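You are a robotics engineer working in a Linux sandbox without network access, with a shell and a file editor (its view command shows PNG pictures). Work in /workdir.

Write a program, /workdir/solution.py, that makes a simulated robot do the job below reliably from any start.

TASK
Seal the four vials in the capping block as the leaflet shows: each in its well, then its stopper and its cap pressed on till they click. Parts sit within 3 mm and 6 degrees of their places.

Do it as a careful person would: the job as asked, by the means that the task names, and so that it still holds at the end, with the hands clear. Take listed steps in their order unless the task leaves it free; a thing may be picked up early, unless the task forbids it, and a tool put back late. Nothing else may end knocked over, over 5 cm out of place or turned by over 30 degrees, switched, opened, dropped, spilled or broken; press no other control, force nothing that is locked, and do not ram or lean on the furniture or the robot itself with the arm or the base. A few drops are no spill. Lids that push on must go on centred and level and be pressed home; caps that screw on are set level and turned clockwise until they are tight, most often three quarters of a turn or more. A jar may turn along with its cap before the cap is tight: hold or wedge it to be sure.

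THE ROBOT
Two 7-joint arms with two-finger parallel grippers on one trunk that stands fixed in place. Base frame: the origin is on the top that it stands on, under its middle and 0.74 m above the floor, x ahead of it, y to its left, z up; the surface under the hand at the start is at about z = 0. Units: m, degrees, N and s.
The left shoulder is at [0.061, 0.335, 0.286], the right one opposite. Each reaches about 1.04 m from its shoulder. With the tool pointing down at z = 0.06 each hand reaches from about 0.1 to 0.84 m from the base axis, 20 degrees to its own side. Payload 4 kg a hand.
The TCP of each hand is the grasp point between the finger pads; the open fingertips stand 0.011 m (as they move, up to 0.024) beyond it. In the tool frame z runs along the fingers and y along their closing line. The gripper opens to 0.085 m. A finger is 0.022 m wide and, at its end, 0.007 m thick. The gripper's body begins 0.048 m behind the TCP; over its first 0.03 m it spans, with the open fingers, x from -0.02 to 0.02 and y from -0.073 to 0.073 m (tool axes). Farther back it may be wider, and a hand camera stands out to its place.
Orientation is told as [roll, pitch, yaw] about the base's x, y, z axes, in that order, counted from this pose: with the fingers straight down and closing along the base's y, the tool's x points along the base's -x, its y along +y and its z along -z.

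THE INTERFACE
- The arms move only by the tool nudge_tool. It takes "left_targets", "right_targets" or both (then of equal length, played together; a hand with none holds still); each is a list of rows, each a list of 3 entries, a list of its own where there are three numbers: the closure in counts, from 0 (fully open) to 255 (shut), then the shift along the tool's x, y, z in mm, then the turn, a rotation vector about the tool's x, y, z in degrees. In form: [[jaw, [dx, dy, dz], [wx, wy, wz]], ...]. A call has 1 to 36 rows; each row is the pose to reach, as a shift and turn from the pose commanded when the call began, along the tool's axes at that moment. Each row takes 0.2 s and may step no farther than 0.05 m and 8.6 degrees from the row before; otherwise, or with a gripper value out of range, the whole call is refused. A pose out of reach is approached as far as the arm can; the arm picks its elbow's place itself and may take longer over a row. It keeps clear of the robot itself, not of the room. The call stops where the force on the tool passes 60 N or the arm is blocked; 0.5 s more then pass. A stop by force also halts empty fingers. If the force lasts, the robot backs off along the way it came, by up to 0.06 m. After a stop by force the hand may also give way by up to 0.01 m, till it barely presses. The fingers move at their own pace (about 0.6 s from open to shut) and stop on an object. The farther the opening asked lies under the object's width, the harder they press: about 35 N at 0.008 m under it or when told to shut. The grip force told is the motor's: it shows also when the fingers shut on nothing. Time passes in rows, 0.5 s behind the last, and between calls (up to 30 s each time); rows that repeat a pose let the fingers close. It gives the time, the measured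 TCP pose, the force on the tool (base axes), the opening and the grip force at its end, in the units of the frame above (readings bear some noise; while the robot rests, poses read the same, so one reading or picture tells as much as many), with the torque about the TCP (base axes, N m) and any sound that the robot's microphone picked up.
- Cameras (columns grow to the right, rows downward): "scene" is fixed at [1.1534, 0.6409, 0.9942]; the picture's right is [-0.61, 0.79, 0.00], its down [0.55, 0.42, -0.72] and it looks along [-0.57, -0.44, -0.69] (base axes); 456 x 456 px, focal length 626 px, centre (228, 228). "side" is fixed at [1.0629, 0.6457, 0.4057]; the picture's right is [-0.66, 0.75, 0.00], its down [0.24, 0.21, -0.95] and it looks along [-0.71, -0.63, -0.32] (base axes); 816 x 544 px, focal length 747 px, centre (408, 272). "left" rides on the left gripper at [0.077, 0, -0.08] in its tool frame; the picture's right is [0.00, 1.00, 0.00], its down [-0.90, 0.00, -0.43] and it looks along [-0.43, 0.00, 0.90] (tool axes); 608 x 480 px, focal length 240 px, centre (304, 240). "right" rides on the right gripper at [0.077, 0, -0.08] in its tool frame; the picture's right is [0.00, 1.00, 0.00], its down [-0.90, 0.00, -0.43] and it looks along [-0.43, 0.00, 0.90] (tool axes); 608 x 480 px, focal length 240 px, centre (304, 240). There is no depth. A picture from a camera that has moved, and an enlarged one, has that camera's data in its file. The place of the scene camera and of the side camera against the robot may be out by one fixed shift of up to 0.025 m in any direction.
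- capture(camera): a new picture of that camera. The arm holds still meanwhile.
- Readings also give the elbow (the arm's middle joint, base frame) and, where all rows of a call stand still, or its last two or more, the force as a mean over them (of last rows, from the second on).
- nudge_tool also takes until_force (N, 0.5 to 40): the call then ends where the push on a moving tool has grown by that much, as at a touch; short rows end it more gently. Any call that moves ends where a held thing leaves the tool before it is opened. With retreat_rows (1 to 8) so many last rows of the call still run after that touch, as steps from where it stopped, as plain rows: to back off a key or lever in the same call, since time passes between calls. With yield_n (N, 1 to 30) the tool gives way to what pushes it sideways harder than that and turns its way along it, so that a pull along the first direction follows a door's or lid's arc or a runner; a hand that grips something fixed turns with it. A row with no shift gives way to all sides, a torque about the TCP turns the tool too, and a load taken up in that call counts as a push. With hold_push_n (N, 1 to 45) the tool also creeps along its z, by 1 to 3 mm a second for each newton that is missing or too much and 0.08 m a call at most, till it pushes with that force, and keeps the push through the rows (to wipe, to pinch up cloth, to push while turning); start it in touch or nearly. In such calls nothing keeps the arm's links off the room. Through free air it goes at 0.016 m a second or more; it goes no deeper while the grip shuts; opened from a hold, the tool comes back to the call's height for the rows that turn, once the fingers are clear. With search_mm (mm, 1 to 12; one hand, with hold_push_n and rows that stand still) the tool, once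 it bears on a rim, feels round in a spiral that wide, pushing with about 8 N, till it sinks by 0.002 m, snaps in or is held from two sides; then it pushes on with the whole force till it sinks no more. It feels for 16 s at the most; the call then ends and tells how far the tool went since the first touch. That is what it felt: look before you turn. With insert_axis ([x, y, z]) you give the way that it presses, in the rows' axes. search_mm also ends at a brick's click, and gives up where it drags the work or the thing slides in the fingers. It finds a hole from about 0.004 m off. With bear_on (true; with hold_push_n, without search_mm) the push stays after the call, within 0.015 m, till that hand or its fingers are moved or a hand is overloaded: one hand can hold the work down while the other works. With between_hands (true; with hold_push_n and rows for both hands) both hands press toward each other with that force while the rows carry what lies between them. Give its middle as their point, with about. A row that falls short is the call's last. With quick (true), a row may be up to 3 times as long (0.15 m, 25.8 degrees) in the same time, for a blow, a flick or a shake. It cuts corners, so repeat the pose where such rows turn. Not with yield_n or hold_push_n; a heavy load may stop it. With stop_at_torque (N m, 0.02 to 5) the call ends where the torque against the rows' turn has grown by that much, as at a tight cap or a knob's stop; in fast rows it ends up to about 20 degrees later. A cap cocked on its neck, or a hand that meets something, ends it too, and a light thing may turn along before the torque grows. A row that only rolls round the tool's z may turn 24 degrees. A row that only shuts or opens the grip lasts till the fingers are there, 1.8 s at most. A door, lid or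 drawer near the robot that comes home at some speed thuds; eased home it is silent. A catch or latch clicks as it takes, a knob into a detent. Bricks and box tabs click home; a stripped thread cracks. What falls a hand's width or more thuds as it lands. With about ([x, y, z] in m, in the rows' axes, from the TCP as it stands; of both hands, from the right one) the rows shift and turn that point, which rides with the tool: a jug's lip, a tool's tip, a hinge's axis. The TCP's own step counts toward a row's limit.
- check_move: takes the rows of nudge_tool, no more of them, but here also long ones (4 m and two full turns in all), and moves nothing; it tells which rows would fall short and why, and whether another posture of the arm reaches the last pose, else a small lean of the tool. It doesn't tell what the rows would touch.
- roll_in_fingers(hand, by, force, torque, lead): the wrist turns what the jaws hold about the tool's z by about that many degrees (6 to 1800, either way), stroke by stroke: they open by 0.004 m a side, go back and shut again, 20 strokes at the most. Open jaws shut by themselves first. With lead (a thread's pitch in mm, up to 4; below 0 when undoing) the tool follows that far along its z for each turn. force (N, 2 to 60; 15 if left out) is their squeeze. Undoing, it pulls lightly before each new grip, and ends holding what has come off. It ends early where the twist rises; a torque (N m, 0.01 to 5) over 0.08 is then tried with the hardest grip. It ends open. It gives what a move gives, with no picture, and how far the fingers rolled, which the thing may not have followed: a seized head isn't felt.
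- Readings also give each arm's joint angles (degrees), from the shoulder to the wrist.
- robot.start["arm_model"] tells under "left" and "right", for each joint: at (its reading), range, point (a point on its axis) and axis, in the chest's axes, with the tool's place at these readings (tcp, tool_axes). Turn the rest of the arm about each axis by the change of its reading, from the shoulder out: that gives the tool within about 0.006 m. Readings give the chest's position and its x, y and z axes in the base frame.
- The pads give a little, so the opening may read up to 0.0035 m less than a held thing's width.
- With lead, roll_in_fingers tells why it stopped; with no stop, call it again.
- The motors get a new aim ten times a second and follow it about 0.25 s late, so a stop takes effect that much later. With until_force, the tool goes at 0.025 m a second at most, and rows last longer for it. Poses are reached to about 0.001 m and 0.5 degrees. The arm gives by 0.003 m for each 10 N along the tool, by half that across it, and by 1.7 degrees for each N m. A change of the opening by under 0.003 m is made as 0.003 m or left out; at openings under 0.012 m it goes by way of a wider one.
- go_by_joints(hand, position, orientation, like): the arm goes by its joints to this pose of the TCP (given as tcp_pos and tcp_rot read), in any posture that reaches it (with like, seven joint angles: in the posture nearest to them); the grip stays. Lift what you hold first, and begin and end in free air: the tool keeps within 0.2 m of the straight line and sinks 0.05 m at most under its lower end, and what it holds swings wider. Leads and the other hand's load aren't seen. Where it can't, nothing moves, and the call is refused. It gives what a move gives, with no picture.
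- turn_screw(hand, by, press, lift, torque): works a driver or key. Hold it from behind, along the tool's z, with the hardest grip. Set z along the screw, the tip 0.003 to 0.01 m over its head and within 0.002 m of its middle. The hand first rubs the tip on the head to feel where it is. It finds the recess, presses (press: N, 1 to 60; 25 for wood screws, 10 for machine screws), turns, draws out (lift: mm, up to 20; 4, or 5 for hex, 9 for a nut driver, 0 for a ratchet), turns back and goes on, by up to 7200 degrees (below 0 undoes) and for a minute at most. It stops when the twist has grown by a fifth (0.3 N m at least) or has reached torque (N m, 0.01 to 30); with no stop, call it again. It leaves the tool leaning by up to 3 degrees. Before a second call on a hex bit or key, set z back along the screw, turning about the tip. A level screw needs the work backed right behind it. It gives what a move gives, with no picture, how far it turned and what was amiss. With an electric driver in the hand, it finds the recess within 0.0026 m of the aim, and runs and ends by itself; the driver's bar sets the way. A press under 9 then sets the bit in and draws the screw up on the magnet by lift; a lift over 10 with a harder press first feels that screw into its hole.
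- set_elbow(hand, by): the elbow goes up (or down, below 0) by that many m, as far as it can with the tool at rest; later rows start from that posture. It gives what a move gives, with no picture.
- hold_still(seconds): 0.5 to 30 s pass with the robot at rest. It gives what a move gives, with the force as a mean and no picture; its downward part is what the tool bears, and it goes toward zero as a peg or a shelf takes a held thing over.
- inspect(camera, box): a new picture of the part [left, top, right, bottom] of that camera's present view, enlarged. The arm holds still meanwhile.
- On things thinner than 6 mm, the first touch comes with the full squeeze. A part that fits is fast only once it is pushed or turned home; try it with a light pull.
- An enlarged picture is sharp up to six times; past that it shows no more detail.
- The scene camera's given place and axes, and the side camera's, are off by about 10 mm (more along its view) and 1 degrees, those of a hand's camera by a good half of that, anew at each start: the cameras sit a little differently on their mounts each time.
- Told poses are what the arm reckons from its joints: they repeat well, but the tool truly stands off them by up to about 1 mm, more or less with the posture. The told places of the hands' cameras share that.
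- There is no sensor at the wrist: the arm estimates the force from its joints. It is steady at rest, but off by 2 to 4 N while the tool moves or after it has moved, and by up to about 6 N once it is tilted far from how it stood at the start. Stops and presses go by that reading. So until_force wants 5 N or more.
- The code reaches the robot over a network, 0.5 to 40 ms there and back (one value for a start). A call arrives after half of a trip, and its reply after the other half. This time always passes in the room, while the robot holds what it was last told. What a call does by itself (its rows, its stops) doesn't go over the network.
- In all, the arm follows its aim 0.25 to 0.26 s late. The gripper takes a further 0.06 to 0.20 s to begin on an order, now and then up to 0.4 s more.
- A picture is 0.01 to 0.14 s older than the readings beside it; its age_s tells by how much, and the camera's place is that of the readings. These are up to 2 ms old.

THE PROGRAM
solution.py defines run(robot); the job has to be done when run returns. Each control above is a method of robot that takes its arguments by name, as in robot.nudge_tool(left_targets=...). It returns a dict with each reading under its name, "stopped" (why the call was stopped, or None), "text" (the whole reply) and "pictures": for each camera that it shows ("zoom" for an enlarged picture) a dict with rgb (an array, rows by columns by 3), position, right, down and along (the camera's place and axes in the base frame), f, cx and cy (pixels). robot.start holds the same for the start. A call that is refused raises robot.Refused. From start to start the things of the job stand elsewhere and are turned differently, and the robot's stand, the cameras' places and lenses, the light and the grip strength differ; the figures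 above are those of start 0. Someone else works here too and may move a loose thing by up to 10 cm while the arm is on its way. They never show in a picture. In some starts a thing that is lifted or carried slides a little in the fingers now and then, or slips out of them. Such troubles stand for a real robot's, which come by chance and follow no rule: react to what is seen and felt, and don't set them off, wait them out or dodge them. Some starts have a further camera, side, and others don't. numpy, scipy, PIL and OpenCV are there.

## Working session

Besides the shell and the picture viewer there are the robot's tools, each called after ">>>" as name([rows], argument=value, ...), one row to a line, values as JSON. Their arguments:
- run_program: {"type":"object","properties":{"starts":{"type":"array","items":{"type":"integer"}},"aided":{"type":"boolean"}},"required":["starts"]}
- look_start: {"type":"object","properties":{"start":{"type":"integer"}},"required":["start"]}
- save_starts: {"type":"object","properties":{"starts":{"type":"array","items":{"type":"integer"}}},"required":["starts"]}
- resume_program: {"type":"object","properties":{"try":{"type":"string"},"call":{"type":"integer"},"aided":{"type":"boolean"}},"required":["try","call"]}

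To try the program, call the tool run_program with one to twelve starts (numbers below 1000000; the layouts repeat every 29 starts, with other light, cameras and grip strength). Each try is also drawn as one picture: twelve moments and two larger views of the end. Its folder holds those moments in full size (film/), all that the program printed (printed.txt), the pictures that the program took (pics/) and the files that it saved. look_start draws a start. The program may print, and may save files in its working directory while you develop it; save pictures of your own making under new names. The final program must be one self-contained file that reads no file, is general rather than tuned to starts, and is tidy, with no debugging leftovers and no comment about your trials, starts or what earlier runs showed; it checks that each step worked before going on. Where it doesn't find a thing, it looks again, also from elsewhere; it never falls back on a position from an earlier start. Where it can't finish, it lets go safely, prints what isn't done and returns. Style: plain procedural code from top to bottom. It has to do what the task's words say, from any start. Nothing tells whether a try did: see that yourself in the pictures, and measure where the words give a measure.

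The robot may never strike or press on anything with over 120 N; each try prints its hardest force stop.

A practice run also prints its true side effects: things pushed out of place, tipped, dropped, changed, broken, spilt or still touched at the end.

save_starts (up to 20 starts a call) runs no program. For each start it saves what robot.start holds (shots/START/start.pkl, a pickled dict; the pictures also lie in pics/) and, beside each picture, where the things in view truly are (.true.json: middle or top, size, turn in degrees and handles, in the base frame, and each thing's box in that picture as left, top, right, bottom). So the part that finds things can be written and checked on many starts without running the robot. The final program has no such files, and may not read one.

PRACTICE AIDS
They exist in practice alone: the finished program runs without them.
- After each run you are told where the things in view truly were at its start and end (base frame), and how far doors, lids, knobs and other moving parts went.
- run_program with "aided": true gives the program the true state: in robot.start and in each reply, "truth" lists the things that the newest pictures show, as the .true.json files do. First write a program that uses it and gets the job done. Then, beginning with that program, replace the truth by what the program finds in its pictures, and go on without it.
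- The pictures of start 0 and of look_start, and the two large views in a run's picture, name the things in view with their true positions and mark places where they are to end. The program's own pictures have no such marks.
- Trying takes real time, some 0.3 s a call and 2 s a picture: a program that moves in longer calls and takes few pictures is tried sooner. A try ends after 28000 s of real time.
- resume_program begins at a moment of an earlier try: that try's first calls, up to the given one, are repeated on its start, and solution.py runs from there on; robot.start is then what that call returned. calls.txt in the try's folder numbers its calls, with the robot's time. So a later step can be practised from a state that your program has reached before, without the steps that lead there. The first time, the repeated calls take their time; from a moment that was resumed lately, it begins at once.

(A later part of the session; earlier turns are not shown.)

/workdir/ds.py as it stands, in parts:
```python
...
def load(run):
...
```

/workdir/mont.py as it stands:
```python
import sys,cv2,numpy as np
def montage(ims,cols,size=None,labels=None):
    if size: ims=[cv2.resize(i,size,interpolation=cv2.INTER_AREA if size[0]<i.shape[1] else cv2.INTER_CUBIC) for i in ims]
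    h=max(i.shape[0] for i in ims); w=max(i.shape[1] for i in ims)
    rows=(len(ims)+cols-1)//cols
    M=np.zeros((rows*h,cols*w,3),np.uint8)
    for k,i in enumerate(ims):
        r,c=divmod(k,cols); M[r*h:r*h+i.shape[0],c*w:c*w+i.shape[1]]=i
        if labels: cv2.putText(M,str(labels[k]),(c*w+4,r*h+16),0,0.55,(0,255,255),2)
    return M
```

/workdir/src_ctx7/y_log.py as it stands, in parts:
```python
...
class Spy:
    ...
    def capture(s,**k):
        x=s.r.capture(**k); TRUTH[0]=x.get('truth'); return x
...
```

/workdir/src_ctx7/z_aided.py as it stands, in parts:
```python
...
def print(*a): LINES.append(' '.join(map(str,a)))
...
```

```bash
cd /workdir && ./build.sh && cat src/d_see.py && cat src/y_log.py
```

```text
1658 solution.py


# ---------------------------------------------------------------- seeing

def log_colours(rgb):
    """The log colours of a picture, freed of its cast and exposure: most of what is bright in it is grey."""
    rgb = cv2.GaussianBlur(rgb.astype(np.float32), (0, 0), 0.6)
    pixels = rgb[:len(rgb) * 3 // 5:4, ::4].reshape(-1, 3)
    level = pixels.mean(1)
    bright = pixels[level >= np.median(level)] + 1
    cast = np.median(bright / bright.mean(1, keepdims=True), 0)
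    return np.log(rgb * np.clip(115 / (np.median(level) + 1), 0.8, 2) / cast + 12)


def snapshot(robot, hand):
    """A new view from a hand's camera. Its place is taken from the TCP's, so that eye and hand share one frame."""
    picture, (place, axes) = robot.capture(camera=hand)['pictures'][hand], tool(hand)
    log('shot', hand, picture)
    return dict(hand=hand, colours=log_colours(picture['rgb']), place=place + axes @ CAMERA_PLACE, f=picture['f'],
                axes=np.stack([picture[axis] for axis in ('right', 'down', 'along')], 1).astype(float),
                centre=np.array([picture['cx'], picture['cy']]) - 0.5)


def camera(view):
    """The place, axes and focal length of a view's camera, corrected for how it sits on its mount."""
    mount = state['mount'][view['hand']]
    return (view['place'] + view['axes'] @ mount[:3], view['axes'] @ cv2.Rodrigues(mount[3:6])[0],
            view['f'] * (1 + mount[6]))


def project(view, points):
    place, axes, f = camera(view)
    d = (points - place) @ axes
    return view['centre'] + f * d[..., :2] / np.maximum(d[..., 2:], 0.01)


def on_level(view, pixel, z):
    """Where the ray through a pixel meets a level plane."""
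    place, axes, f = camera(view)
    ray = axes @ np.r_[(pixel - view['centre']) / f, 1]
    return place[:2] + ray[:2] * (z - place[2]) / ray[2]


def in_sight(view, points):
    """Whether points lie in the picture, and not in the wedge that the gripper fills."""
    u, v = np.moveaxis((project(view, points) - view['centre']) / view['centre'], -1, 0)
    return (np.abs(u) < 0.97) & (v > -0.96) & (v < 0.17 + 0.55 * np.abs(u))


def sample(view, points):
    """The log colours that are seen at points in the room."""
    pixels = project(view, points).reshape(-1, 2).T[::-1]
    channels = [ndimage.map_coordinates(view['colours'][..., k], pixels, order=1, mode='nearest') for k in range(3)]
    return np.stack(channels, -1).reshape(points.shape)


def outline(view, circles, centre, count=48):
    """Points and outward normals of the edges that a round thing shows to a view."""
    points, normals = [], []
    for radius, z, half in circles:
        ring = centre + radius * spokes(count) + z * UP
        shown = np.sign(np.sum((camera(view)[0] - ring) * spokes(count), 1)) != -half
        points.append(ring[shown])
        normals.append(spokes(count)[shown])
    return np.concatenate(points), np.concatenate(normals)


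def edge_strength(view, points, normals):
    """How strongly the colour changes across each point of an outline, from 0 to 1."""
    across = 0.7 * normals * np.linalg.norm(points - view['place'], axis=-1, keepdims=True) / view['f']
    change = np.linalg.norm(sample(view, points + across) - sample(view, points - across), axis=-1)
    return change / (change + 0.3)


def best_shift(view, points, normals, reach, weights=None):
    """The level shift that lays an outline best on the edges in a view, and how well it then lies."""
    shift, step = np.zeros(3), min(reach / 3, 0.6 * np.linalg.norm(points[0] - view['place']) / view['f'])
    for _ in range(3):
        ticks = np.arange(-np.ceil(reach / step), np.ceil(reach / step) + 1) * step
        shifts = shift + np.stack(np.meshgrid(ticks, ticks, 0), -1).reshape(-1, 3)
        fit = np.average(edge_strength(view, points + shifts[:, None], normals), 1, weights)
        shift, reach, step = shifts[fit.argmax()], step, step / 3
    return shift[:2], fit.max()


def pinpoint(view, kind, at, reach, rest=0.0):
    """The exact [x, y] of a thing that stands at the height rest near a place, and how well its edges fit."""
    shift, fit = best_shift(view, *outline(view, LOOKS[kind]['edges'], np.r_[at, rest]), reach)
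    return at + shift, fit


def round_patches(view, look):
    """The places on the bench where a view shows a round patch of a look's size and trait."""
    place, axes, f = camera(view)
    cell, size = max(place[2], 0.2) / 220, 640
    corner = place[:2] + 0.25 * place[2] * axes[:2, 2] / np.hypot(*axes[:2, 2]) - size * cell / 2
    lens = np.array([[f, 0, view['centre'][0]], [0, f, view['centre'][1]], [0, 0, 1]])
    trait, pad = view['colours'] @ look['trait'].astype(np.float32), int(0.04 / cell) + 1
    rings = []
    for radius, z in (look['on'], *look['off']):
        plane = np.stack([[0, cell, 0], [cell, 0, 0], np.r_[corner, z] - place], 1)
        plan = cv2.warpPerspective(trait, lens @ axes.T @ plane, (size, size), borderMode=cv2.BORDER_REPLICATE,
                                   flags=cv2.INTER_LINEAR | cv2.WARP_INVERSE_MAP)
        offsets = np.rint(radius * spokes(16)[:, :2] / cell).astype(int) + pad
        rings.append([plan[i:size - 2 * pad + i, j:size - 2 * pad + j] for i, j in offsets])
    beside = np.maximum if look.get('hollow') else np.minimum
    score = sum(np.clip(on - beside(a, b), 0, 1) for on, a, b in zip(*rings)) / 16
    score = cv2.GaussianBlur(score, (0, 0), 0.0015 / cell)
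    peaks = np.argwhere((score > look['least']) & (score == ndimage.maximum_filter(score, int(0.03 / cell))))
    return corner + (peaks + pad) * cell


def has_colours(view, kind, at, rest=0.0):
    """Whether what stands at a place is coloured as a kind of thing, against a plain ground."""
    look, centre = LOOKS[kind], np.r_[at, rest]
    radius, z = look['on']
    on = sample(view, centre + z * UP + (radius if look.get('hollow') else radius - 0.002) * spokes(16))
    wide = max(circle[0] for circle in look['edges']) + 0.012
    around = np.median(sample(view, outline(view, ((wide, 0, NEAR), (wide, z, FAR)), centre, 24)[0]), 0)
    colour = np.median(on[np.argsort(on @ look['trait'])[5:]], 0)
    r, g, b = np.exp(colour)
    found = dict(red=colour @ RED, hue=(g - b) / max(r - b, 1), shade=(colour - around) @ PALE)
    return (all(look[name][0] < value < look[name][1] for name, value in found.items())
            and np.std(on @ PALE) < look['mottle'] and abs(around @ BLUE) < 0.25 and around @ PALE > 3.9)


def spot(view, kinds, sharp=0.42):
    """Sightings of things of these kinds that stand on the bench."""
    sightings = []
    for kind in kinds:
        z, found = LOOKS[kind]['edges'][0][1], []
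        for at in round_patches(view, LOOKS[kind]):
            if in_sight(view, np.r_[at, z]) and has_colours(view, kind, at):
                at, fit = pinpoint(view, kind, at, 0.012 if kind == 'amber vial' else 0.005)
                if fit > sharp and has_colours(view, kind, at) and all(np.hypot(*(at - a)) > 0.02 for a in found):
                    found.append(at)
                    blur = 0.0003 + 0.002 * np.sum((np.r_[at, z] - view['place']) ** 2) / (view['place'][2] - z)
                    pixel = project(view, np.r_[at, z])
                    sightings.append(dict(view=view, kind=kind, z=z, pixel=pixel, blur=blur, fit=fit))
    return sightings


def places_of(sightings):
    """Where each sighting puts its thing, and their weighted mean."""
    places = np.array([on_level(s['view'], s['pixel'], s['z']) for s in sightings])
    return places, np.average(places, 0, [s['blur'] ** -2 for s in sightings])


def gather(sightings, tolerance):
    """Sightings grouped by the thing that they show, the best attested first."""
    groups = []
    for sighting in sorted(sightings, key=lambda s: s['blur']):
        at = places_of([sighting])[1]
        fitting = [g for g in groups if g['kind'] == sighting['kind'] and np.hypot(*(g['at'] - at)) < tolerance
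                   and all(s['view'] is not sighting['view'] for s in g['seen'])]
        if not fitting:
            groups.append(dict(kind=sighting['kind'], at=at, seen=[]))
        group = min(fitting or groups[-1:], key=lambda g: np.hypot(*(g['at'] - at)))
        group['seen'].append(sighting)
        group['at'] = places_of(group['seen'])[1]
    return sorted(groups, key=lambda g: -sum(s['blur'] ** -0.5 for s in g['seen']))


def block_among(groups):
    """The [x, y, yaw] of the block that fits the rings best, and which group is which well's ring."""
    rings, best = [g for g in groups if g['kind'].endswith('ring')], (None, {})
    for a, b in itertools.permutations(rings, 2):
        along = (b['at'] - a['at']) / max(np.hypot(*(b['at'] - a['at'])), 1e-6)
        for offset, _ in WELLS[:2]:
            centre = a['at'] - offset * along
            wells = {index: g for index, (x, ring) in enumerate(WELLS) for g in rings[::-1]
                     if g['kind'] == ring + ' ring' and np.hypot(*(centre + x * along - g['at'])) < 0.012}
            votes, most = (sum(len(g['seen']) for g in chosen.values()) for chosen in (wells, best[1]))
            if len(wells) > 1 and votes > most:
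                along, centre = np.polyfit([WELLS[index][0] for index in wells], [g['at'] for g in wells.values()], 1)
                best = np.r_[centre, np.degrees(np.arctan2(along[1], along[0]))], wells
                along = along / np.hypot(*along)
    return best


def calibrate(hands, sightings, tolerances):
    """Find how the cameras of these hands sit, so that their views agree and the wells lie their pitch apart."""
    sightings = [s for s in sightings if s['view']['hand'] in hands and s['fit'] > LOOKS[s['kind']].get('sharp', 0)]
    for tolerance in tolerances:
        groups = gather(sightings, tolerance)
        wells = block_among(groups)[1]

        def misfit(mounts):
            state['mount'].update(zip(hands, mounts.reshape(-1, 7) * MOUNT_PLAY))
            errors = [[]]
            for group in groups:
                places, group['at'] = places_of(group['seen'])
                errors += [(place - group['at']) / s['blur'] * 2 for place, s in zip(places, group['seen'])]
            errors += [[(np.hypot(*(wells[i]['at'] - wells[j]['at'])) - abs(WELLS[i][0] - WELLS[j][0])) / 0.0003]
                       for i, j in itertools.combinations(wells, 2)]
            # A wrong sighting may be far out and must count for little, but a camera is never far off its place.
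            errors = np.concatenate(errors)
            return np.r_[mounts, 2 * np.sign(errors) * np.sqrt(np.log1p((errors / 2) ** 2))]

        start = np.concatenate([state['mount'][hand] / MOUNT_PLAY for hand in hands])
        misfit(least_squares(misfit, start, max_nfev=25).x)


def convincing(group, views):
    """Whether a thing showed in enough of the views that should have shown it, and either often or sharply."""
    top = np.r_[group['at'], group['seen'][0]['z']]
    chances = sum(in_sight(view, top) and np.hypot(*(view['place'] - top)[:2]) < 0.45
                  and not hidden(view['place'], top, skip=top[:2]) for view in views)
    fits = sorted(s['fit'] for s in group['seen'])
    return len(fits) > max(1, 0.4 * chances) and (len(fits) > 4 or fits[-2] > LOOKS[group['kind']].get('sharp', 0))


def find_well(view, well):
    """The middle of a well as the rings in a close view place it, or None if the block is not where it was."""
    (place, axes), balls = tool(view['hand']), load_balls(state['load'][view['hand']])
    balls = np.c_[place + balls[:, :3] @ axes.T, balls[:, 3] + 0.005]
    rings = [LOOKS[ring + ' ring'] for _, ring in WELLS]
    edges = [outline(view, ring['edges'], np.r_[well_place(index), 0]) for index, ring in enumerate(rings)]
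    points, normals = np.concatenate(edges, 1)
    shown = in_sight(view, points) & ~hidden(view['place'], points, balls=balls)
    if shown.sum() < 15:
        return None
    nearness = (0.05 + np.linalg.norm(points[:, :2] - well_place(well), axis=1)) ** -2
    shift, fit = best_shift(view, points[shown], normals[shown], 0.004, nearness[shown])
    points, onto = points + np.r_[shift, 0], np.tile(np.repeat([0.002, -0.002], 48), 4)[:, None] * normals
    traits = np.repeat([ring['trait'] for ring in rings], 96, 0)
    coloured = np.sum((sample(view, points + onto) - sample(view, points - onto)) * traits, 1) > 0.5
    log('rings', shift * 1000, fit, shown.sum(), coloured[shown].mean())
    return well_place(well) + shift if fit > 0.42 and coloured[shown].mean() > 0.62 else None


def find_top(view, kind, near):
    """The middle of a part that sits in a well near a place, or None if the view does not show it there."""
    at, fit = pinpoint(view, kind, near, 0.0015, seat_of(kind)[0] - (0.001 if stage_of(kind) else 0))
    log('top', kind, (at - near) * 1000, fit)
    return at if fit > 0.4 else None


def sense_slide(view):
    """Follow the held part as it slides along the fingers. Tells whether it still looks as it did when it was taken."""
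    load, (place, axes) = state['load'][view['hand']], tool(view['hand'])
    look, reach = LOOKS[load['kind']], 0.009 if stage_of(load['kind']) else 0.028
    points, normals = outline(view, look['edges'][:2] + look.get('bands', ()), place + axes @ load['foot'])
    free = np.abs(normals @ axes[:, 1]) < 0.75
    slides = np.arange(-0.009, reach, 0.00025) if 'fit' in load else np.arange(-0.003, 0.003, 0.00025)
    shifts = (load.get('bias', 0) + slides)[:, None, None] * axes[:, 2]
    fits = edge_strength(view, points[free] + shifts, normals[free]).mean(1)
    slid, fit, unmoved = slides[fits.argmax()], fits.max(), fits[np.abs(slides).argmin()]
    log('inhand', view['hand'], slid * 1000, fit, unmoved)
    if 'fit' not in load:
        load.update(fit=fit, bias=slid)
    elif fit < 0.6 * load['fit']:
        return False
    elif abs(slid) > 0.0015 and fit > unmoved + 0.05:
        load['foot'] = load['foot'] + [0, 0, slid]
    return True


import pickle,traceback,time
NAME={'large clear vial':'clear vial','small amber vial':'amber vial','orange vial stopper':'orange stopper','black vial stopper':'black stopper','blue vial cap':'blue cap','red vial cap':'red cap'}
REC=[]; LINES=[]; TRUTH=[None]
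np.set_printoptions(precision=3,suppress=True,linewidth=250)
def fmt(x):
    if isinstance(x,(float,np.floating)): return '%.2f'%x
    if isinstance(x,(list,tuple)): return '['+' '.join(fmt(y) for y in x)+']'
    if isinstance(x,np.ndarray): return np.array2string(x,precision=3 if x.size and np.abs(x).max()<1 else 2).replace('\n','')
    return str(x)
def log(kind,*a):
    if kind=='send':
        hand,pose,n,opt,r=a; p,ax=tool(hand); q=posture(hand,pose)
        LINES.append('%6.1f %s n%d %s -> %s err %s F%s w%.4f g%.0f elb%.3f %s %s'%(r['time_s'],hand[0],n,opt or '',pose.round(3),((p-pose[:3])*1000).round(1),r[hand+'_contact_force'],r[hand+'_grip_width'],r[hand+'_gripper_force'],np.linalg.norm(q[1]-r[hand+'_elbow']),r['stopped'] or '',r.get('heard') or ''))
    elif kind=='check':
        if 'fall short' in a[1]: LINES.append('   check '+a[1][a[1].find('('):][:120])
    elif kind=='elbow': LINES.append('   elbow '+fmt([a[1],a[2][a[0]+'_elbow']]))
    elif kind=='shot':
        h=a[0]; LINES.append('   shot %d'%len(REC))
        REC.append(dict(hand=h,tool=tool(h),width=width(h),truth=TRUTH[0],pos=a[1]['position'],poses=dict(state['pose']),done=list(state['done']),mount=dict(state['mount']),load=state['load'][h] and dict(state['load'][h]),block=None if state['block'] is None else state['block'].copy(),parts=[(p.get('kind'),p['at']) for p in state['parts']]))
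    else:
        s=''
        if kind=='inhand' and TRUTH[0]:
            L=state['load'][a[0]]; pl,ax=tool(a[0]); c=[t for t in TRUTH[0] if NAME.get(t['name'])==L['kind']]
            if c:
                t=min(c,key=lambda t:np.linalg.norm(t['centre']-pl)); s=' TRUE %s tilt %s'%((((t['centre']-PARTS[L['kind']]['height']/2*UP-pl)@ax-L['foot'])*1000).round(1),t['tilt'])
        if kind=='stock': a=(a[0],len(a[1]),a[2])+((a[1],) if len(a[1])==12 else ())
        LINES.append('  %s %s%s'%(kind.upper(),' '.join(fmt(x) for x in a),s))
_run=run
class Spy:
    def __init__(s,r): s.r=r
    def __getattr__(s,n): return getattr(s.r,n)
    def capture(s,**k):
        x=s.r.capture(**k); TRUTH[0]=x.get('truth'); return x
def run(robot):
    t0=time.process_time()
    try: _run(Spy(robot))
    except Exception:
        LINES.append(traceback.format_exc()); print('CRASH',traceback.format_exc()[-100:])
    finally:
        LINES.append('cpu %.0f'%(time.process_time()-t0))
        pickle.dump(REC,open('rec.pkl','wb')); open('log.txt','w').write('\n'.join(LINES))
```

>>> run_program(starts=[345], aided=true)

```text
start 345: the program ran to its end; ended at 397 s after 350 calls; force stops 0; side effects: none; picture: runs/037_start345/film.png
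truly, at the start (base frame, m): vial capping block middle [0.2, -0.025, 0.013], turned -90.0 degrees; large clear vial middle [0.32, 0.163, 0.044], turned -138.0 degrees; small amber vial middle [0.198, 0.243, 0.035], turned -164.0 degrees; small amber vial middle [0.14, 0.17, 0.035], turned 141.0 degrees; large clear vial middle [0.347, 0.283, 0.044], turned -65.0 degrees; orange vial stopper middle [0.105, 0.076, 0.006], turned -84.0 degrees; blue vial cap middle [0.336, -0.131, 0.007], turned -40.0 degrees; black vial stopper middle [0.273, 0.311, 0.006], turned 120.0 degrees; red vial cap middle [0.384, 0.012, 0.007], turned 37.0 degrees; black vial stopper middle [0.126, -0.18, 0.006], turned -68.0 degrees; red vial cap middle [0.054, -0.091, 0.007], turned 159.0 degrees; orange vial stopper middle [0.31, -0.039, 0.006], turned 145.0 degrees; blue vial cap middle [0.288, 0.035, 0.007], turned -155.0 degrees; vial sealing leaflet middle [0.536, -0.052, 0.133], turned -92.0 degrees; cracked brown pump rotor middle [0.37, 0.415, 0.018], turned -90.0 degrees
truly, at the end (base frame, m): vial capping block middle [0.2, -0.025, 0.013], turned -90.0 degrees; large clear vial middle [0.201, 0.077, 0.05], turned -131.0 degrees; small amber vial middle [0.2, 0.009, 0.041], turned -172.0 degrees; small amber vial middle [0.2, -0.059, 0.041], turned 119.0 degrees; large clear vial middle [0.2, -0.128, 0.05], turned -136.0 degrees; orange vial stopper middle [0.201, 0.077, 0.092], turned -99.0 degrees; blue vial cap middle [0.201, 0.077, 0.094], turned -2.0 degrees; black vial stopper middle [0.2, 0.009, 0.074], turned 113.0 degrees; red vial cap middle [0.2, 0.009, 0.076], turned 60.0 degrees; black vial stopper middle [0.2, -0.059, 0.074], turned -76.0 degrees; red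 vial cap middle [0.2, -0.059, 0.076], turned -178.0 degrees; orange vial stopper middle [0.2, -0.128, 0.092], turned 133.0 degrees; blue vial cap middle [0.2, -0.128, 0.094], turned -178.0 degrees; syrup pump leaflet middle [0.549, 0.595, 0.133], turned -90.0 degrees; brass pump nut middle [0.37, 0.635, 0.007], turned 180.0 degrees; brass pump nut middle [0.37, 0.575, 0.007], turned 180.0 degrees
All four vials are sealed.
```

```bash
cd /workdir && sed -n '99,300p' runs/036_start345/calls.txt | awk '{printf "%s:%s:%s ", $1,$2,substr($4,1,5)} END{print ""}'; cat pm.py; python3 - <<'E'
import json,glob
for f in sorted(glob.glob('/workdir/runs/036_start345/pics/*.json')):
    n=int(f.split('/')[-1][:3])
    if 99<n<275:
        d=json.load(open(f)); print(f.split('/')[-1],[round(x,3) for x in d['position']],[round(x,2) for x in d['along']])
E
```

```text
99:116.1:nudge 100:116.2:captu 101:117.1:nudge 102:119.1:nudge 103:119.8:check 104:121.0:nudge 105:122.7:set_e 106:122.7:check 107:122.7:captu 108:124.0:nudge 109:124.0:captu 110:126.6:nudge 111:128.3:nudge 112:128.3:captu 113:129.9:nudge 114:130.1:check 115:133.0:nudge 116:133.0:captu 117:133.8:nudge 118:135.4:nudge 119:137.3:nudge 120:137.4:captu 121:139.1:nudge 122:139.2:check 123:139.9:nudge 124:140.0:captu 125:140.8:nudge 126:142.3:nudge 127:143.9:nudge 128:143.9:captu 129:144.9:nudge 130:146.6:nudge 131:147.0:check 132:149.7:nudge 133:149.8:check 134:149.8:captu 135:150.9:nudge 136:150.9:captu 137:153.6:nudge 138:155.3:nudge 139:155.3:captu 140:156.8:nudge 141:157.0:check 142:160.3:nudge 143:160.4:captu 144:161.3:nudge 145:162.8:nudge 146:164.4:nudge 147:164.5:captu 148:166.2:nudge 149:166.3:check 150:167.0:nudge 151:167.1:captu 152:167.9:nudge 153:169.5:nudge 154:171.1:nudge 155:171.1:captu 156:172.9:nudge 157:173.1:check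 158:175.7:nudge 159:175.7:captu 160:176.4:nudge 161:177.8:nudge 162:179.3:nudge 163:179.4:captu 164:180.1:nudge 165:180.2:captu 166:180.9:nudge 167:180.9:captu 168:182.3:nudge 169:183.9:nudge 170:184.4:check 171:187.7:nudge 172:191.6:nudge 173:191.7:check 174:195.2:nudge 175:195.2:check 176:195.3:captu 177:196.3:nudge 178:196.3:captu 179:199.3:nudge 180:201.0:nudge 181:201.0:captu 182:202.8:nudge 183:202.9:check 184:206.0:nudge 185:206.0:captu 186:206.8:nudge 187:208.4:nudge 188:210.5:nudge 189:210.5:captu 190:211.5:nudge 191:213.4:nudge 192:214.0:check 193:217.7:nudge 194:220.4:nudge 195:220.5:check 196:224.4:nudge 197:228.3:nudge 198:228.3:check 199:228.3:captu 200:229.5:nudge 201:229.5:captu 202:232.9:nudge 203:234.6:nudge 204:234.6:captu 205:236.2:nudge 206:236.5:check 207:239.4:nudge 208:239.4:captu 209:240.4:nudge 210:241.9:nudge 211:244.1:nudge 212:244.1:captu 213:245.5:nudge 214:247.4:nudge 215:248.5:check 216:251.3:nudge 217:251.4:check 218:251.4:captu 219:252.4:nudge 220:252.4:captu 221:253.6:nudge 222:255.1:nudge 223:255.1:captu 224:256.1:nudge 225:256.2:check 226:259.5:nudge 227:259.6:captu 228:260.4:nudge 229:261.5:nudge 230:263.1:nudge 231:263.1:captu 232:264.0:nudge 233:265.2:nudge 234:266.4:nudge 235:267.4:nudge 236:269.4:nudge 237:270.6:nudge 238:271.2:check 239:272.9:nudge 240:272.9:check 241:273.0:captu 242:274.0:nudge 243:274.0:captu 244:275.2:nudge 245:276.7:nudge 246:276.8:captu 247:277.7:nudge 248:277.8:check 249:279.7:nudge 250:279.7:captu 251:280.5:nudge 252:281.7:nudge 253:283.6:nudge 254:284.5:nudge 255:285.7:nudge 256:286.8:nudge 257:287.8:nudge 258:289.9:nudge 259:291.1:nudge 260:291.3:check 261:294.2:nudge 262:297.2:nudge 263:298.4:set_e 264:298.5:check 265:302.6:nudge 266:305.7:nudge 267:305.8:check 268:305.8:captu 269:307.6:nudge 270:307.6:captu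 271:308.8:nudge 272:309.9:nudge 273:310.0:captu 274:310.9:nudge 275:311.0:check 276:313.1:nudge 277:313.1:captu 278:313.9:nudge 279:315.1:nudge 280:316.6:nudge 281:316.6:captu 282:317.6:nudge 283:318.8:nudge 284:320.0:nudge 285:320.9:nudge 286:323.9:nudge 287:324.6:nudge 288:327.8:nudge 289:328.5:nudge 290:331.5:nudge 291:332.8:nudge 292:332.9:check 293:336.2:nudge 294:336.2:captu 295:336.3:check 296:338.5:nudge 297:338.5:captu 298:338.6:check 299:340.8:nudge 300:340.8:captu 
import cv2,glob,sys
from mont import *
# pm.py cols run:shot ...
cols=int(sys.argv[1]); ims=[]
for a in sys.argv[2:]:
    run,k=a.split(':'); run=glob.glob('runs/'+run+'*')[0]
    fs=sorted([f for f in glob.glob(run+'/pics/*.png') if not f.split('/')[-1].startswith('000')],key=lambda f:int(f.split('/')[-1].split('_')[0]))
    ims.append(cv2.imread(fs[int(k)]))
w=min(1600//cols,608)
cv2.imwrite('v/c.png',montage(ims,cols,size=(w,w*480//608),labels=[a[9:] for a in sys.argv[2:]]))
103_right.json [0.253, 0.175, 0.247] [0.42, -0.06, -0.9]
105_right.json [0.244, 0.174, 0.202] [0.43, -0.06, -0.9]
109_right.json [0.244, 0.175, 0.139] [0.43, -0.05, -0.9]
113_right.json [0.143, 0.078, 0.27] [0.43, -0.0, -0.9]
118_right.json [0.124, 0.078, 0.145] [0.43, 0.0, -0.9]
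126_right.json [0.074, 0.163, 0.23] [0.43, 0.06, -0.9]
128_right.json [0.065, 0.16, 0.184] [0.43, 0.06, -0.9]
132_right.json [0.065, 0.161, 0.132] [0.43, 0.06, -0.9]
136_right.json [0.146, -0.043, 0.262] [0.41, -0.11, -0.9]
141_right.json [0.128, -0.038, 0.157] [0.41, -0.11, -0.9]
145_right.json [0.146, -0.043, 0.261] [0.41, -0.11, -0.9]
150_right.json [0.126, -0.038, 0.162] [0.42, -0.11, -0.9]
156_right.json [0.207, 0.311, 0.228] [-0.06, -0.43, -0.9]
158_right.json [0.209, 0.32, 0.184] [-0.06, -0.43, -0.9]
162_right.json [0.209, 0.32, 0.133] [-0.06, -0.42, -0.9]
166_right.json [0.215, 0.065, 0.261] [-0.11, -0.42, -0.9]
171_right.json [0.22, 0.084, 0.16] [-0.11, -0.41, -0.9]
175_right.json [0.215, 0.066, 0.262] [-0.11, -0.41, -0.9]
179_right.json [0.221, 0.084, 0.159] [-0.11, -0.42, -0.9]
184_right.json [0.209, 0.311, 0.231] [-0.06, -0.42, -0.9]
188_right.json [0.209, 0.32, 0.139] [-0.05, -0.42, -0.9]
190_right.json [0.209, 0.32, 0.139] [-0.05, -0.42, -0.9]
192_right.json [0.209, 0.32, 0.139] [-0.05, -0.42, -0.9]
203_left.json [0.413, 0.276, 0.246] [-0.43, 0.06, -0.9]
205_left.json [0.424, 0.274, 0.201] [-0.43, 0.06, -0.9]
208_left.json [0.423, 0.274, 0.141] [-0.42, 0.06, -0.9]
213_left.json [0.215, -0.182, 0.27] [-0.12, 0.42, -0.9]
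217_left.json [0.221, -0.201, 0.148] [-0.11, 0.41, -0.9]
228_right.json [0.207, 0.274, 0.24] [-0.06, -0.22, -0.97]
231_right.json [0.213, 0.302, 0.198] [-0.06, -0.23, -0.97]
234_right.json [0.212, 0.301, 0.146] [-0.06, -0.23, -0.97]
238_right.json [0.207, 0.026, 0.275] [-0.09, -0.21, -0.97]
243_right.json [0.223, 0.064, 0.153] [-0.09, -0.21, -0.97]
249_right.json [0.291, 0.377, 0.171] [-0.11, -0.41, -0.9]
251_right.json [0.294, 0.387, 0.126] [-0.11, -0.41, -0.9]
255_right.json [0.294, 0.386, 0.11] [-0.11, -0.41, -0.9]
259_right.json [0.226, 0.072, 0.236] [-0.16, -0.4, -0.9]
263_right.json [0.23, 0.081, 0.179] [-0.16, -0.4, -0.9]
274_right.json [0.351, 0.015, 0.171] [-0.27, -0.34, -0.9]
```

```bash
cd /workdir && cat > pn.py <<'E'
import cv2,glob,sys
from mont import *
# pn.py cols run n n n   (picture file numbers), optional crop via env
import os
cols=int(sys.argv[1]); run=glob.glob('runs/'+sys.argv[2]+'*')[0]; ims=[]
for k in sys.argv[3:]:
    im=cv2.imread(glob.glob(run+'/pics/%03d_*.png'%int(k))[0])
    if os.environ.get('CROP'):
        l,t,r,b=map(int,os.environ['CROP'].split(',')); im=im[t:b,l:r]
    ims.append(im)
w=1600//cols if os.environ.get('CROP') else min(1600//cols,608)
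cv2.imwrite('v/c.png',montage(ims,cols,size=(w,w*ims[0].shape[0]//ims[0].shape[1]),labels=sys.argv[3:]))
E
CROP=154,120,454,400 python3 pn.py 5 036_start345 103 109 113 118 126 132 136 141 145 150 156 162 166 171 175 179 184 188 192 213
```

```text
(no output)
```

View /workdir/v/c.png

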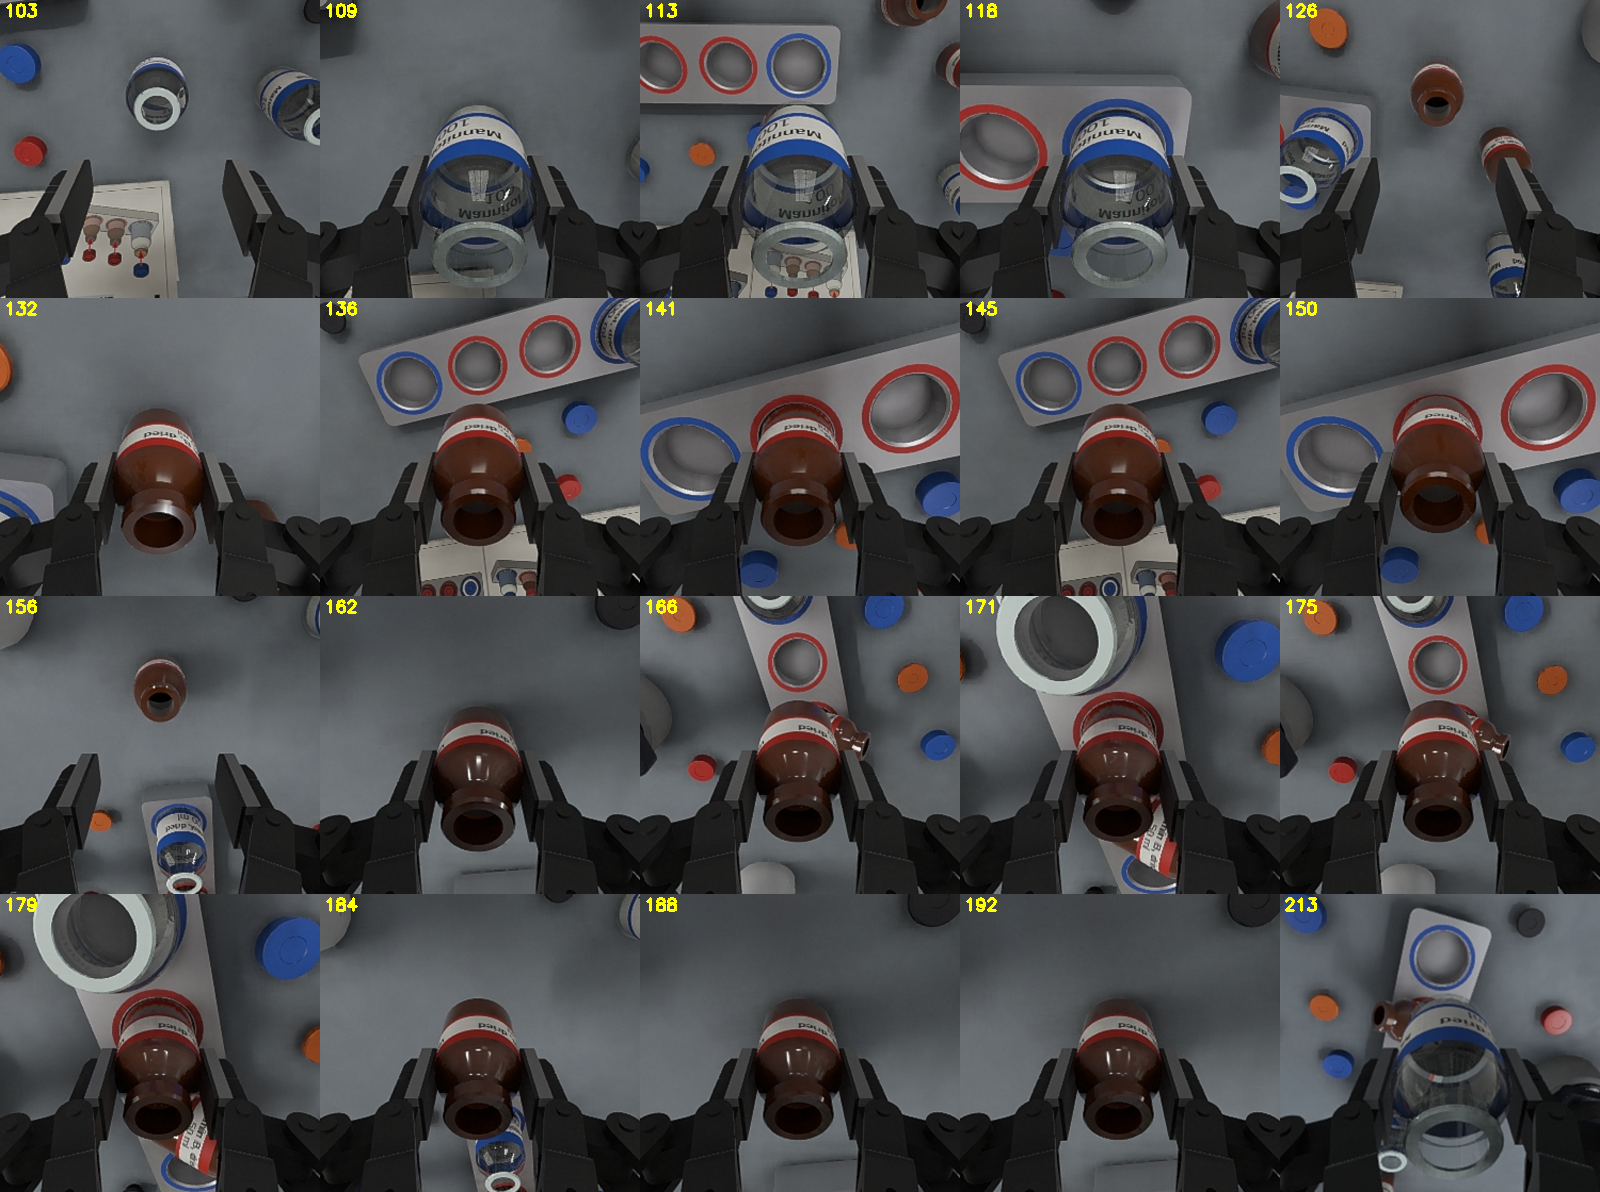

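```bash
cd /workdir && grep -E "MOUNT|PLAN|PICK|AGAIN|INHAND|LOWER|RINGS" runs/037_start345/log.txt | sed -E 's/ +/ /g' | cut -c1-150 | head -34; cat src/a_head.py src/a2.py; cat > solution.py <<'E'
import numpy as np
def run(robot):
    s=robot.start
    print({k:s[k] for k in ('right_tcp_pos','right_tcp_rot','right_grip_width','right_contact_force','time_s')})
    r=robot.capture(camera='right')
    for t in r['truth']:
        if 'amber' in t['name'] or 'block' in t['name']: print({k:v for k,v in t.items() if k not in('box',)})
E
```

```text
 MOUNT left 35 [-0.005 0.006 -0.001 -0. 0.006 -0.004 0.001]
 MOUNT right 40 [-0.001 0.003 -0.005 -0.011 0.014 -0.002 0. ]
 PLAN clear vial [0.319 0.164] 3 right 0 -7.50 0.00 0.61 [0.199 0.077]
 PICK clear vial [0.319 0.164] [0.32 0.163]
 AGAIN [-0.122 0.326] 0.71
 INHAND right 0.25 0.49 0.49 TRUE [-0.3 0.2 0. ] tilt 0
 RINGS [ 0.546 -0.091] 0.67 368 1.00
 INHAND right -0.75 0.51 0.51 TRUE [-0.7 0.1 0.4] tilt 0
 INHAND right -0.50 0.47 0.44 TRUE [ 0.2 -0.1 0.1] tilt 0
 LOWER right 0.10
 PLAN amber vial [0.14 0.171] 1 right 0 7.50 -15.00 1.12 [ 0.2 -0.059]
 PICK amber vial [0.14 0.171] [0.139 0.171]
 AGAIN [ 0.364 -0.404] 0.56
 INHAND right -1.25 0.55 0.38 TRUE [-0.6 -0. 0. ] tilt 0
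 RINGS [0.437 0.364] 0.69 336 1.00
 INHAND right 0.50 0.52 0.50 TRUE [-0.7 -0.3 -0.5] tilt 0
 LOWER right 0.20
 PLAN amber vial [0.198 0.244] 2 right 0 -97.50 -105.00 1.25 [0.2 0.01]
 PICK amber vial [0.198 0.244] [0.199 0.243]
 AGAIN [0.115 0.115] 0.56
 INHAND right 0.00 0.57 0.57 TRUE [ 0.2 -0.2 0. ] tilt 0
 RINGS [ 0. -0.672] 0.69 142 0.95
 INHAND right -0.50 0.55 0.49 TRUE [-0.4 -0.4 0.6] tilt 0
 INHAND right -0.25 0.55 0.54 TRUE [-0.6 -0.4 0. ] tilt 0
 LOWER right 0.00
 PLAN clear vial [0.347 0.284] 0 left 0 172.50 105.00 1.25 [ 0.2 -0.127]
 PICK clear vial [0.347 0.284] [0.347 0.284]
 AGAIN [ 0.394 -0.179] 0.69
 INHAND left -0.25 0.50 0.48 TRUE [0.1 0.7 0. ] tilt 0
 RINGS [0. 0.835] 0.65 82 1.00
 INHAND left 0.50 0.49 0.44 TRUE [1. 0.2 0.1] tilt 0
 INHAND left -0.25 0.52 0.49 TRUE [ 0.7 0.1 -0.1] tilt 0
 LOWER left -0.10
 PLAN orange stopper [ 0.31 -0.039] 0 left 0 120.00 105.00 0.28 [ 0.2 -0.126]
"""Seal four vials in the capping block: first the vials, then the stoppers, then the caps."""
import itertools

import cv2
import numpy as np
from scipy import ndimage
from scipy.optimize import least_squares, minimize
from scipy.spatial import ConvexHull
from scipy.spatial.transform import Rotation

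# ---------------------------------------------------------------- the job (metres, degrees, newtons)

# hold: the height at which a part is gripped; profile: its outline as (radius, z), from the foot up.
PARTS = {
    'clear vial': dict(role='vial', ring='blue', radius=0.0245, height=0.088, hold=0.060,
                       profile=((0.0245, 0), (0.0245, 0.066), (0.014, 0.077), (0.016, 0.088))),
    'amber vial': dict(role='vial', ring='red', radius=0.0210, height=0.070, hold=0.052,
                       profile=((0.021, 0), (0.021, 0.048), (0.012, 0.059), (0.0138, 0.070))),
    'orange stopper': dict(role='stopper', ring='blue', radius=0.0155, height=0.012, hold=0.0060,
                           profile=((0.0105, 0), (0.0105, 0.008), (0.0153, 0.008), (0.0153, 0.012))),
    'black stopper': dict(role='stopper', ring='red', radius=0.0135, height=0.012, hold=0.0060,
                          profile=((0.0088, 0), (0.0088, 0.008), (0.0133, 0.008), (0.0133, 0.012))),
    'blue cap': dict(role='cap', ring='blue', radius=0.0180, height=0.014, hold=0.0035,
                     profile=((0.0175, 0), (0.0175, 0.014))),
    'red cap': dict(role='cap', ring='red', radius=0.0160, height=0.014, hold=0.0035,
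                    profile=((0.0154, 0), (0.0154, 0.014))),
}
ROLES = ('vial', 'stopper', 'cap')
WELLS = ((-0.102, 'blue'), (-0.034, 'red'), (0.034, 'red'), (0.102, 'blue'))
RINGS = {'blue': (0.0272, 0.0312), 'red': (0.0237, 0.0277)}
MOUTH_Z = {'blue': 0.094, 'red': 0.076}
BLOCK_HALF = np.array([0.14, 0.038])
BLOCK_TOP, WELL_FLOOR = 0.026, 0.006

# ---------------------------------------------------------------- the robot

HANDS = ('left', 'right')
SIDE = {'left': -1, 'right': 1}
BASE = {'left': np.array([0.06, 0.33]), 'right': np.array([0.06, -0.33])}
SHOULDER_Z, UPPER_ARM, FOREARM, WRIST_TO_TCP = 0.2858, 0.4208, 0.3143, 0.3095
JOINT_LOW = np.array([-165, -6, 14, -80, -100, -166])
JOINT_HIGH = np.array([165, 110, 142, 80, 110, 166])
TOOL_DOWN = np.diag([-1.0, 1.0, -1.0])
UP = np.array([0.0, 0.0, 1.0])
HIGH_Z = 0.35
YAWS = np.arange(-180, 180, 7.5)
TILTS = (0, 12, -12, 24, -24, 33, -33)
CAMERA_PLACE = np.array([0.077, 0.0, -0.080])
LOOK_OFFSET = np.array([0.010, 0.0, 0.080])
MOUNT_PLAY = np.array([0.007, 0.007, 0.012, 0.012, 0.012, 0.012, 0.006])

FIRST_STOP = (22, 0.31)
OTHER_STOPS = ((-45, 0.33), (-100, 0.30), (62, 0.30), (-150, 0.30), (20, 0.55))

state = {}


class Stuck(Exception):
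    """The job cannot go on."""


# ---------------------------------------------------------------- how things look
# trait: the mix of log colours in which a thing stands out; on, off: circles (radius, z) on it and beside it;
# least: the share of such a circle that has to stand out; edges: circles (radius, z, half) where its outline is;
# sharp: how sharp that has to be if few views show it; red, hue, shade, mottle: the bounds of its colour;
# bands: the edges of a vial's label; paint, painted: the colour that shows when it lies, and between which bands.

BLUE, RED, PALE = np.array([-1, 0, 1]), np.array([1, -0.5, -0.5]), np.ones(3) / 3
ALL, NEAR, FAR = 0, 1, -1
ANY = (-np.inf, np.inf)
LOOKS = {
    'clear vial': dict(trait=PALE / 0.3, on=(0.0133, 0.088), off=((0.0195, 0.088), (0.007, 0.088)), hollow=True,
                       edges=((0.016, 0.088, ALL), (0.0108, 0.088, ALL)),
                       bands=tuple((0.0245, z, NEAR) for z in (0.0225, 0.0265, 0.0505, 0.0625)),
                       paint=BLUE / 0.4, painted=(0, 1, 0, 1, 0),
                       least=0.62, red=(-0.2, 0.2), hue=ANY, shade=(0.25, 1.15), mottle=0.15),
    'amber vial': dict(trait=RED / 0.3, on=(0.015, 0.048), off=((0.027, 0.060), (0.027, 0.002)),
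                       edges=((0.01375, 0.070, ALL), (0.009, 0.070, ALL), (0.0208, 0.045, FAR)),
                       bands=tuple((0.021, z, NEAR) for z in (0.022, 0.0245, 0.0375, 0.044)), painted=(1, 1, 0, 1, 1),
                       least=0.86, red=(0.18, 0.92), hue=(0.05, 0.42), shade=(-1.1, -0.15), mottle=0.6),
    'orange stopper': dict(trait=RED / 0.5, on=(0.0115, 0.012), off=((0.0195, 0.012), (0.0195, 0.005)),
                           edges=((0.0151, 0.012, FAR), (0.0151, 0.008, NEAR)),
                           least=0.86, red=(0.5, 1.3), hue=(0.2, 0.42), shade=(-0.35, 0.3), mottle=0.12),
    'black stopper': dict(trait=-PALE / 0.25, on=(0.0100, 0.012), off=((0.0170, 0.012), (0.0170, 0.005)),
                          edges=((0.0131, 0.012, FAR), (0.0131, 0.008, NEAR)),
                          least=0.66, red=(-0.17, 0.17), hue=ANY, shade=(-0.95, -0.3), mottle=0.1, sharp=0.6),
    'blue cap': dict(trait=BLUE / 0.5, on=(0.014, 0.014), off=((0.022, 0.014), (0.022, 0)),
                     edges=((0.0173, 0.014, FAR), (0.0173, 0, NEAR)),
                     least=0.86, red=(-1.2, -0.25), hue=ANY, shade=(-0.45, 0.4), mottle=0.15),
    'red cap': dict(trait=RED / 0.5, on=(0.012, 0.014), off=((0.020, 0.014), (0.020, 0)),
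                    edges=((0.0152, 0.014, FAR), (0.0152, 0, NEAR)),
                    least=0.86, red=(0.3, 1.6), hue=(-0.15, 0.15), shade=(-0.55, 0.4), mottle=0.15),
    'blue ring': dict(trait=BLUE / 0.3, on=(0.0292, 0.026), off=((0.0345, 0.026), (0.023, 0.026)), hollow=True,
                      edges=((0.0274, 0.026, ALL), (0.0313, 0.026, ALL)),
                      least=0.35, red=ANY, hue=ANY, shade=ANY, mottle=1),
    'red ring': dict(trait=RED / 0.3, on=(0.0257, 0.026), off=((0.031, 0.026), (0.020, 0.026)), hollow=True,
                     edges=((0.0240, 0.026, ALL), (0.0277, 0.026, ALL)),
                     least=0.35, red=ANY, hue=ANY, shade=ANY, mottle=1),
}
RING_KINDS = ('blue ring', 'red ring')
```

>>> resume_program(try="036_start345", call=143, aided=true)

```text
start 345: the program ran to its end; ended at 160 s after 1 calls; force stops 0; side effects: fv vial1 is still touched; picture: runs/038_start345/film.png
truly, at the start (base frame, m): vial capping block middle [0.2, -0.025, 0.013], turned -90.0 degrees; large clear vial middle [0.32, 0.163, 0.044], turned -138.0 degrees; small amber vial middle [0.198, 0.243, 0.035], turned -164.0 degrees; small amber vial middle [0.14, 0.17, 0.035], turned 141.0 degrees; large clear vial middle [0.347, 0.283, 0.044], turned -65.0 degrees; orange vial stopper middle [0.105, 0.076, 0.006], turned -84.0 degrees; blue vial cap middle [0.336, -0.131, 0.007], turned -40.0 degrees; black vial stopper middle [0.273, 0.311, 0.006], turned 120.0 degrees; red vial cap middle [0.384, 0.012, 0.007], turned 37.0 degrees; black vial stopper middle [0.126, -0.18, 0.006], turned -68.0 degrees; red vial cap middle [0.054, -0.091, 0.007], turned 159.0 degrees; orange vial stopper middle [0.31, -0.039, 0.006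], turned 145.0 degrees; blue vial cap middle [0.288, 0.035, 0.007], turned -155.0 degrees; vial sealing leaflet middle [0.536, -0.052, 0.133], turned -92.0 degrees; cracked brown pump rotor middle [0.37, 0.415, 0.018], turned -90.0 degrees
truly, at the end (base frame, m): vial capping block middle [0.2, -0.025, 0.013], turned -90.0 degrees; large clear vial middle [0.2, 0.077, 0.05], turned -130.0 degrees; small amber vial middle [0.194, -0.01, 0.159], turned -169.0 degrees; small amber vial middle [0.216, -0.064, 0.046], turned 112.0 degrees; large clear vial middle [0.347, 0.283, 0.044], turned -65.0 degrees; orange vial stopper middle [0.105, 0.076, 0.006], turned -84.0 degrees; blue vial cap middle [0.336, -0.131, 0.007], turned -40.0 degrees; black vial stopper middle [0.273, 0.311, 0.006], turned 120.0 degrees; red vial cap middle [0.384, 0.012, 0.007], turned 37.0 degrees; black vial stopper middle [0.126, -0.18, 0.006], turned -68.0 degrees; red vial cap middle [0.054, -0.091, 0.007], turned 159.0 degrees; orange vial stopper middle [0.31, -0.039, 0.006], turned 145.0 degrees; blue vial cap middle [0.288, 0.035, 0.007], turned -155.0 degrees; vial sealing leaflet middle [0.536, -0.052, 0.133], turned -92.0 degrees; syrup pump leaflet middle [0.549, 0.595, 0.133], turned -90.0 degrees; brass pump nut middle [0.37, 0.635, 0.007], turned 180.0 degrees
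{'right_tcp_pos': [0.1944, -0.0105, 0.1816], 'right_tcp_rot': [0.2, -0.2, -104.9], 'right_grip_width': 0.0418, 'right_contact_force': [0.3, -1.9, -1.3], 'time_s': 160.4}
{'name': 'vial capping block', 'centre': [0.2, -0.025, 0.013], 'size': [0.28, 0.076, 0.026], 'yaw': -90.0, 'tilt': 0, 'foot_top_z': [0.0, 0.026]}
{'name': 'small amber vial', 'centre': [0.194, -0.01, 0.159], 'size': [0.042, 0.042, 0.07], 'yaw': -169.0, 'tilt': 4, 'foot_top_z': [0.122, 0.196]}
{'name': 'small amber vial', 'centre': [0.216, -0.064, 0.046], 'size': [0.042, 0.042, 0.07], 'yaw': 112.0, 'tilt': 57, 'foot_top_z': [0.002, 0.089]}
```

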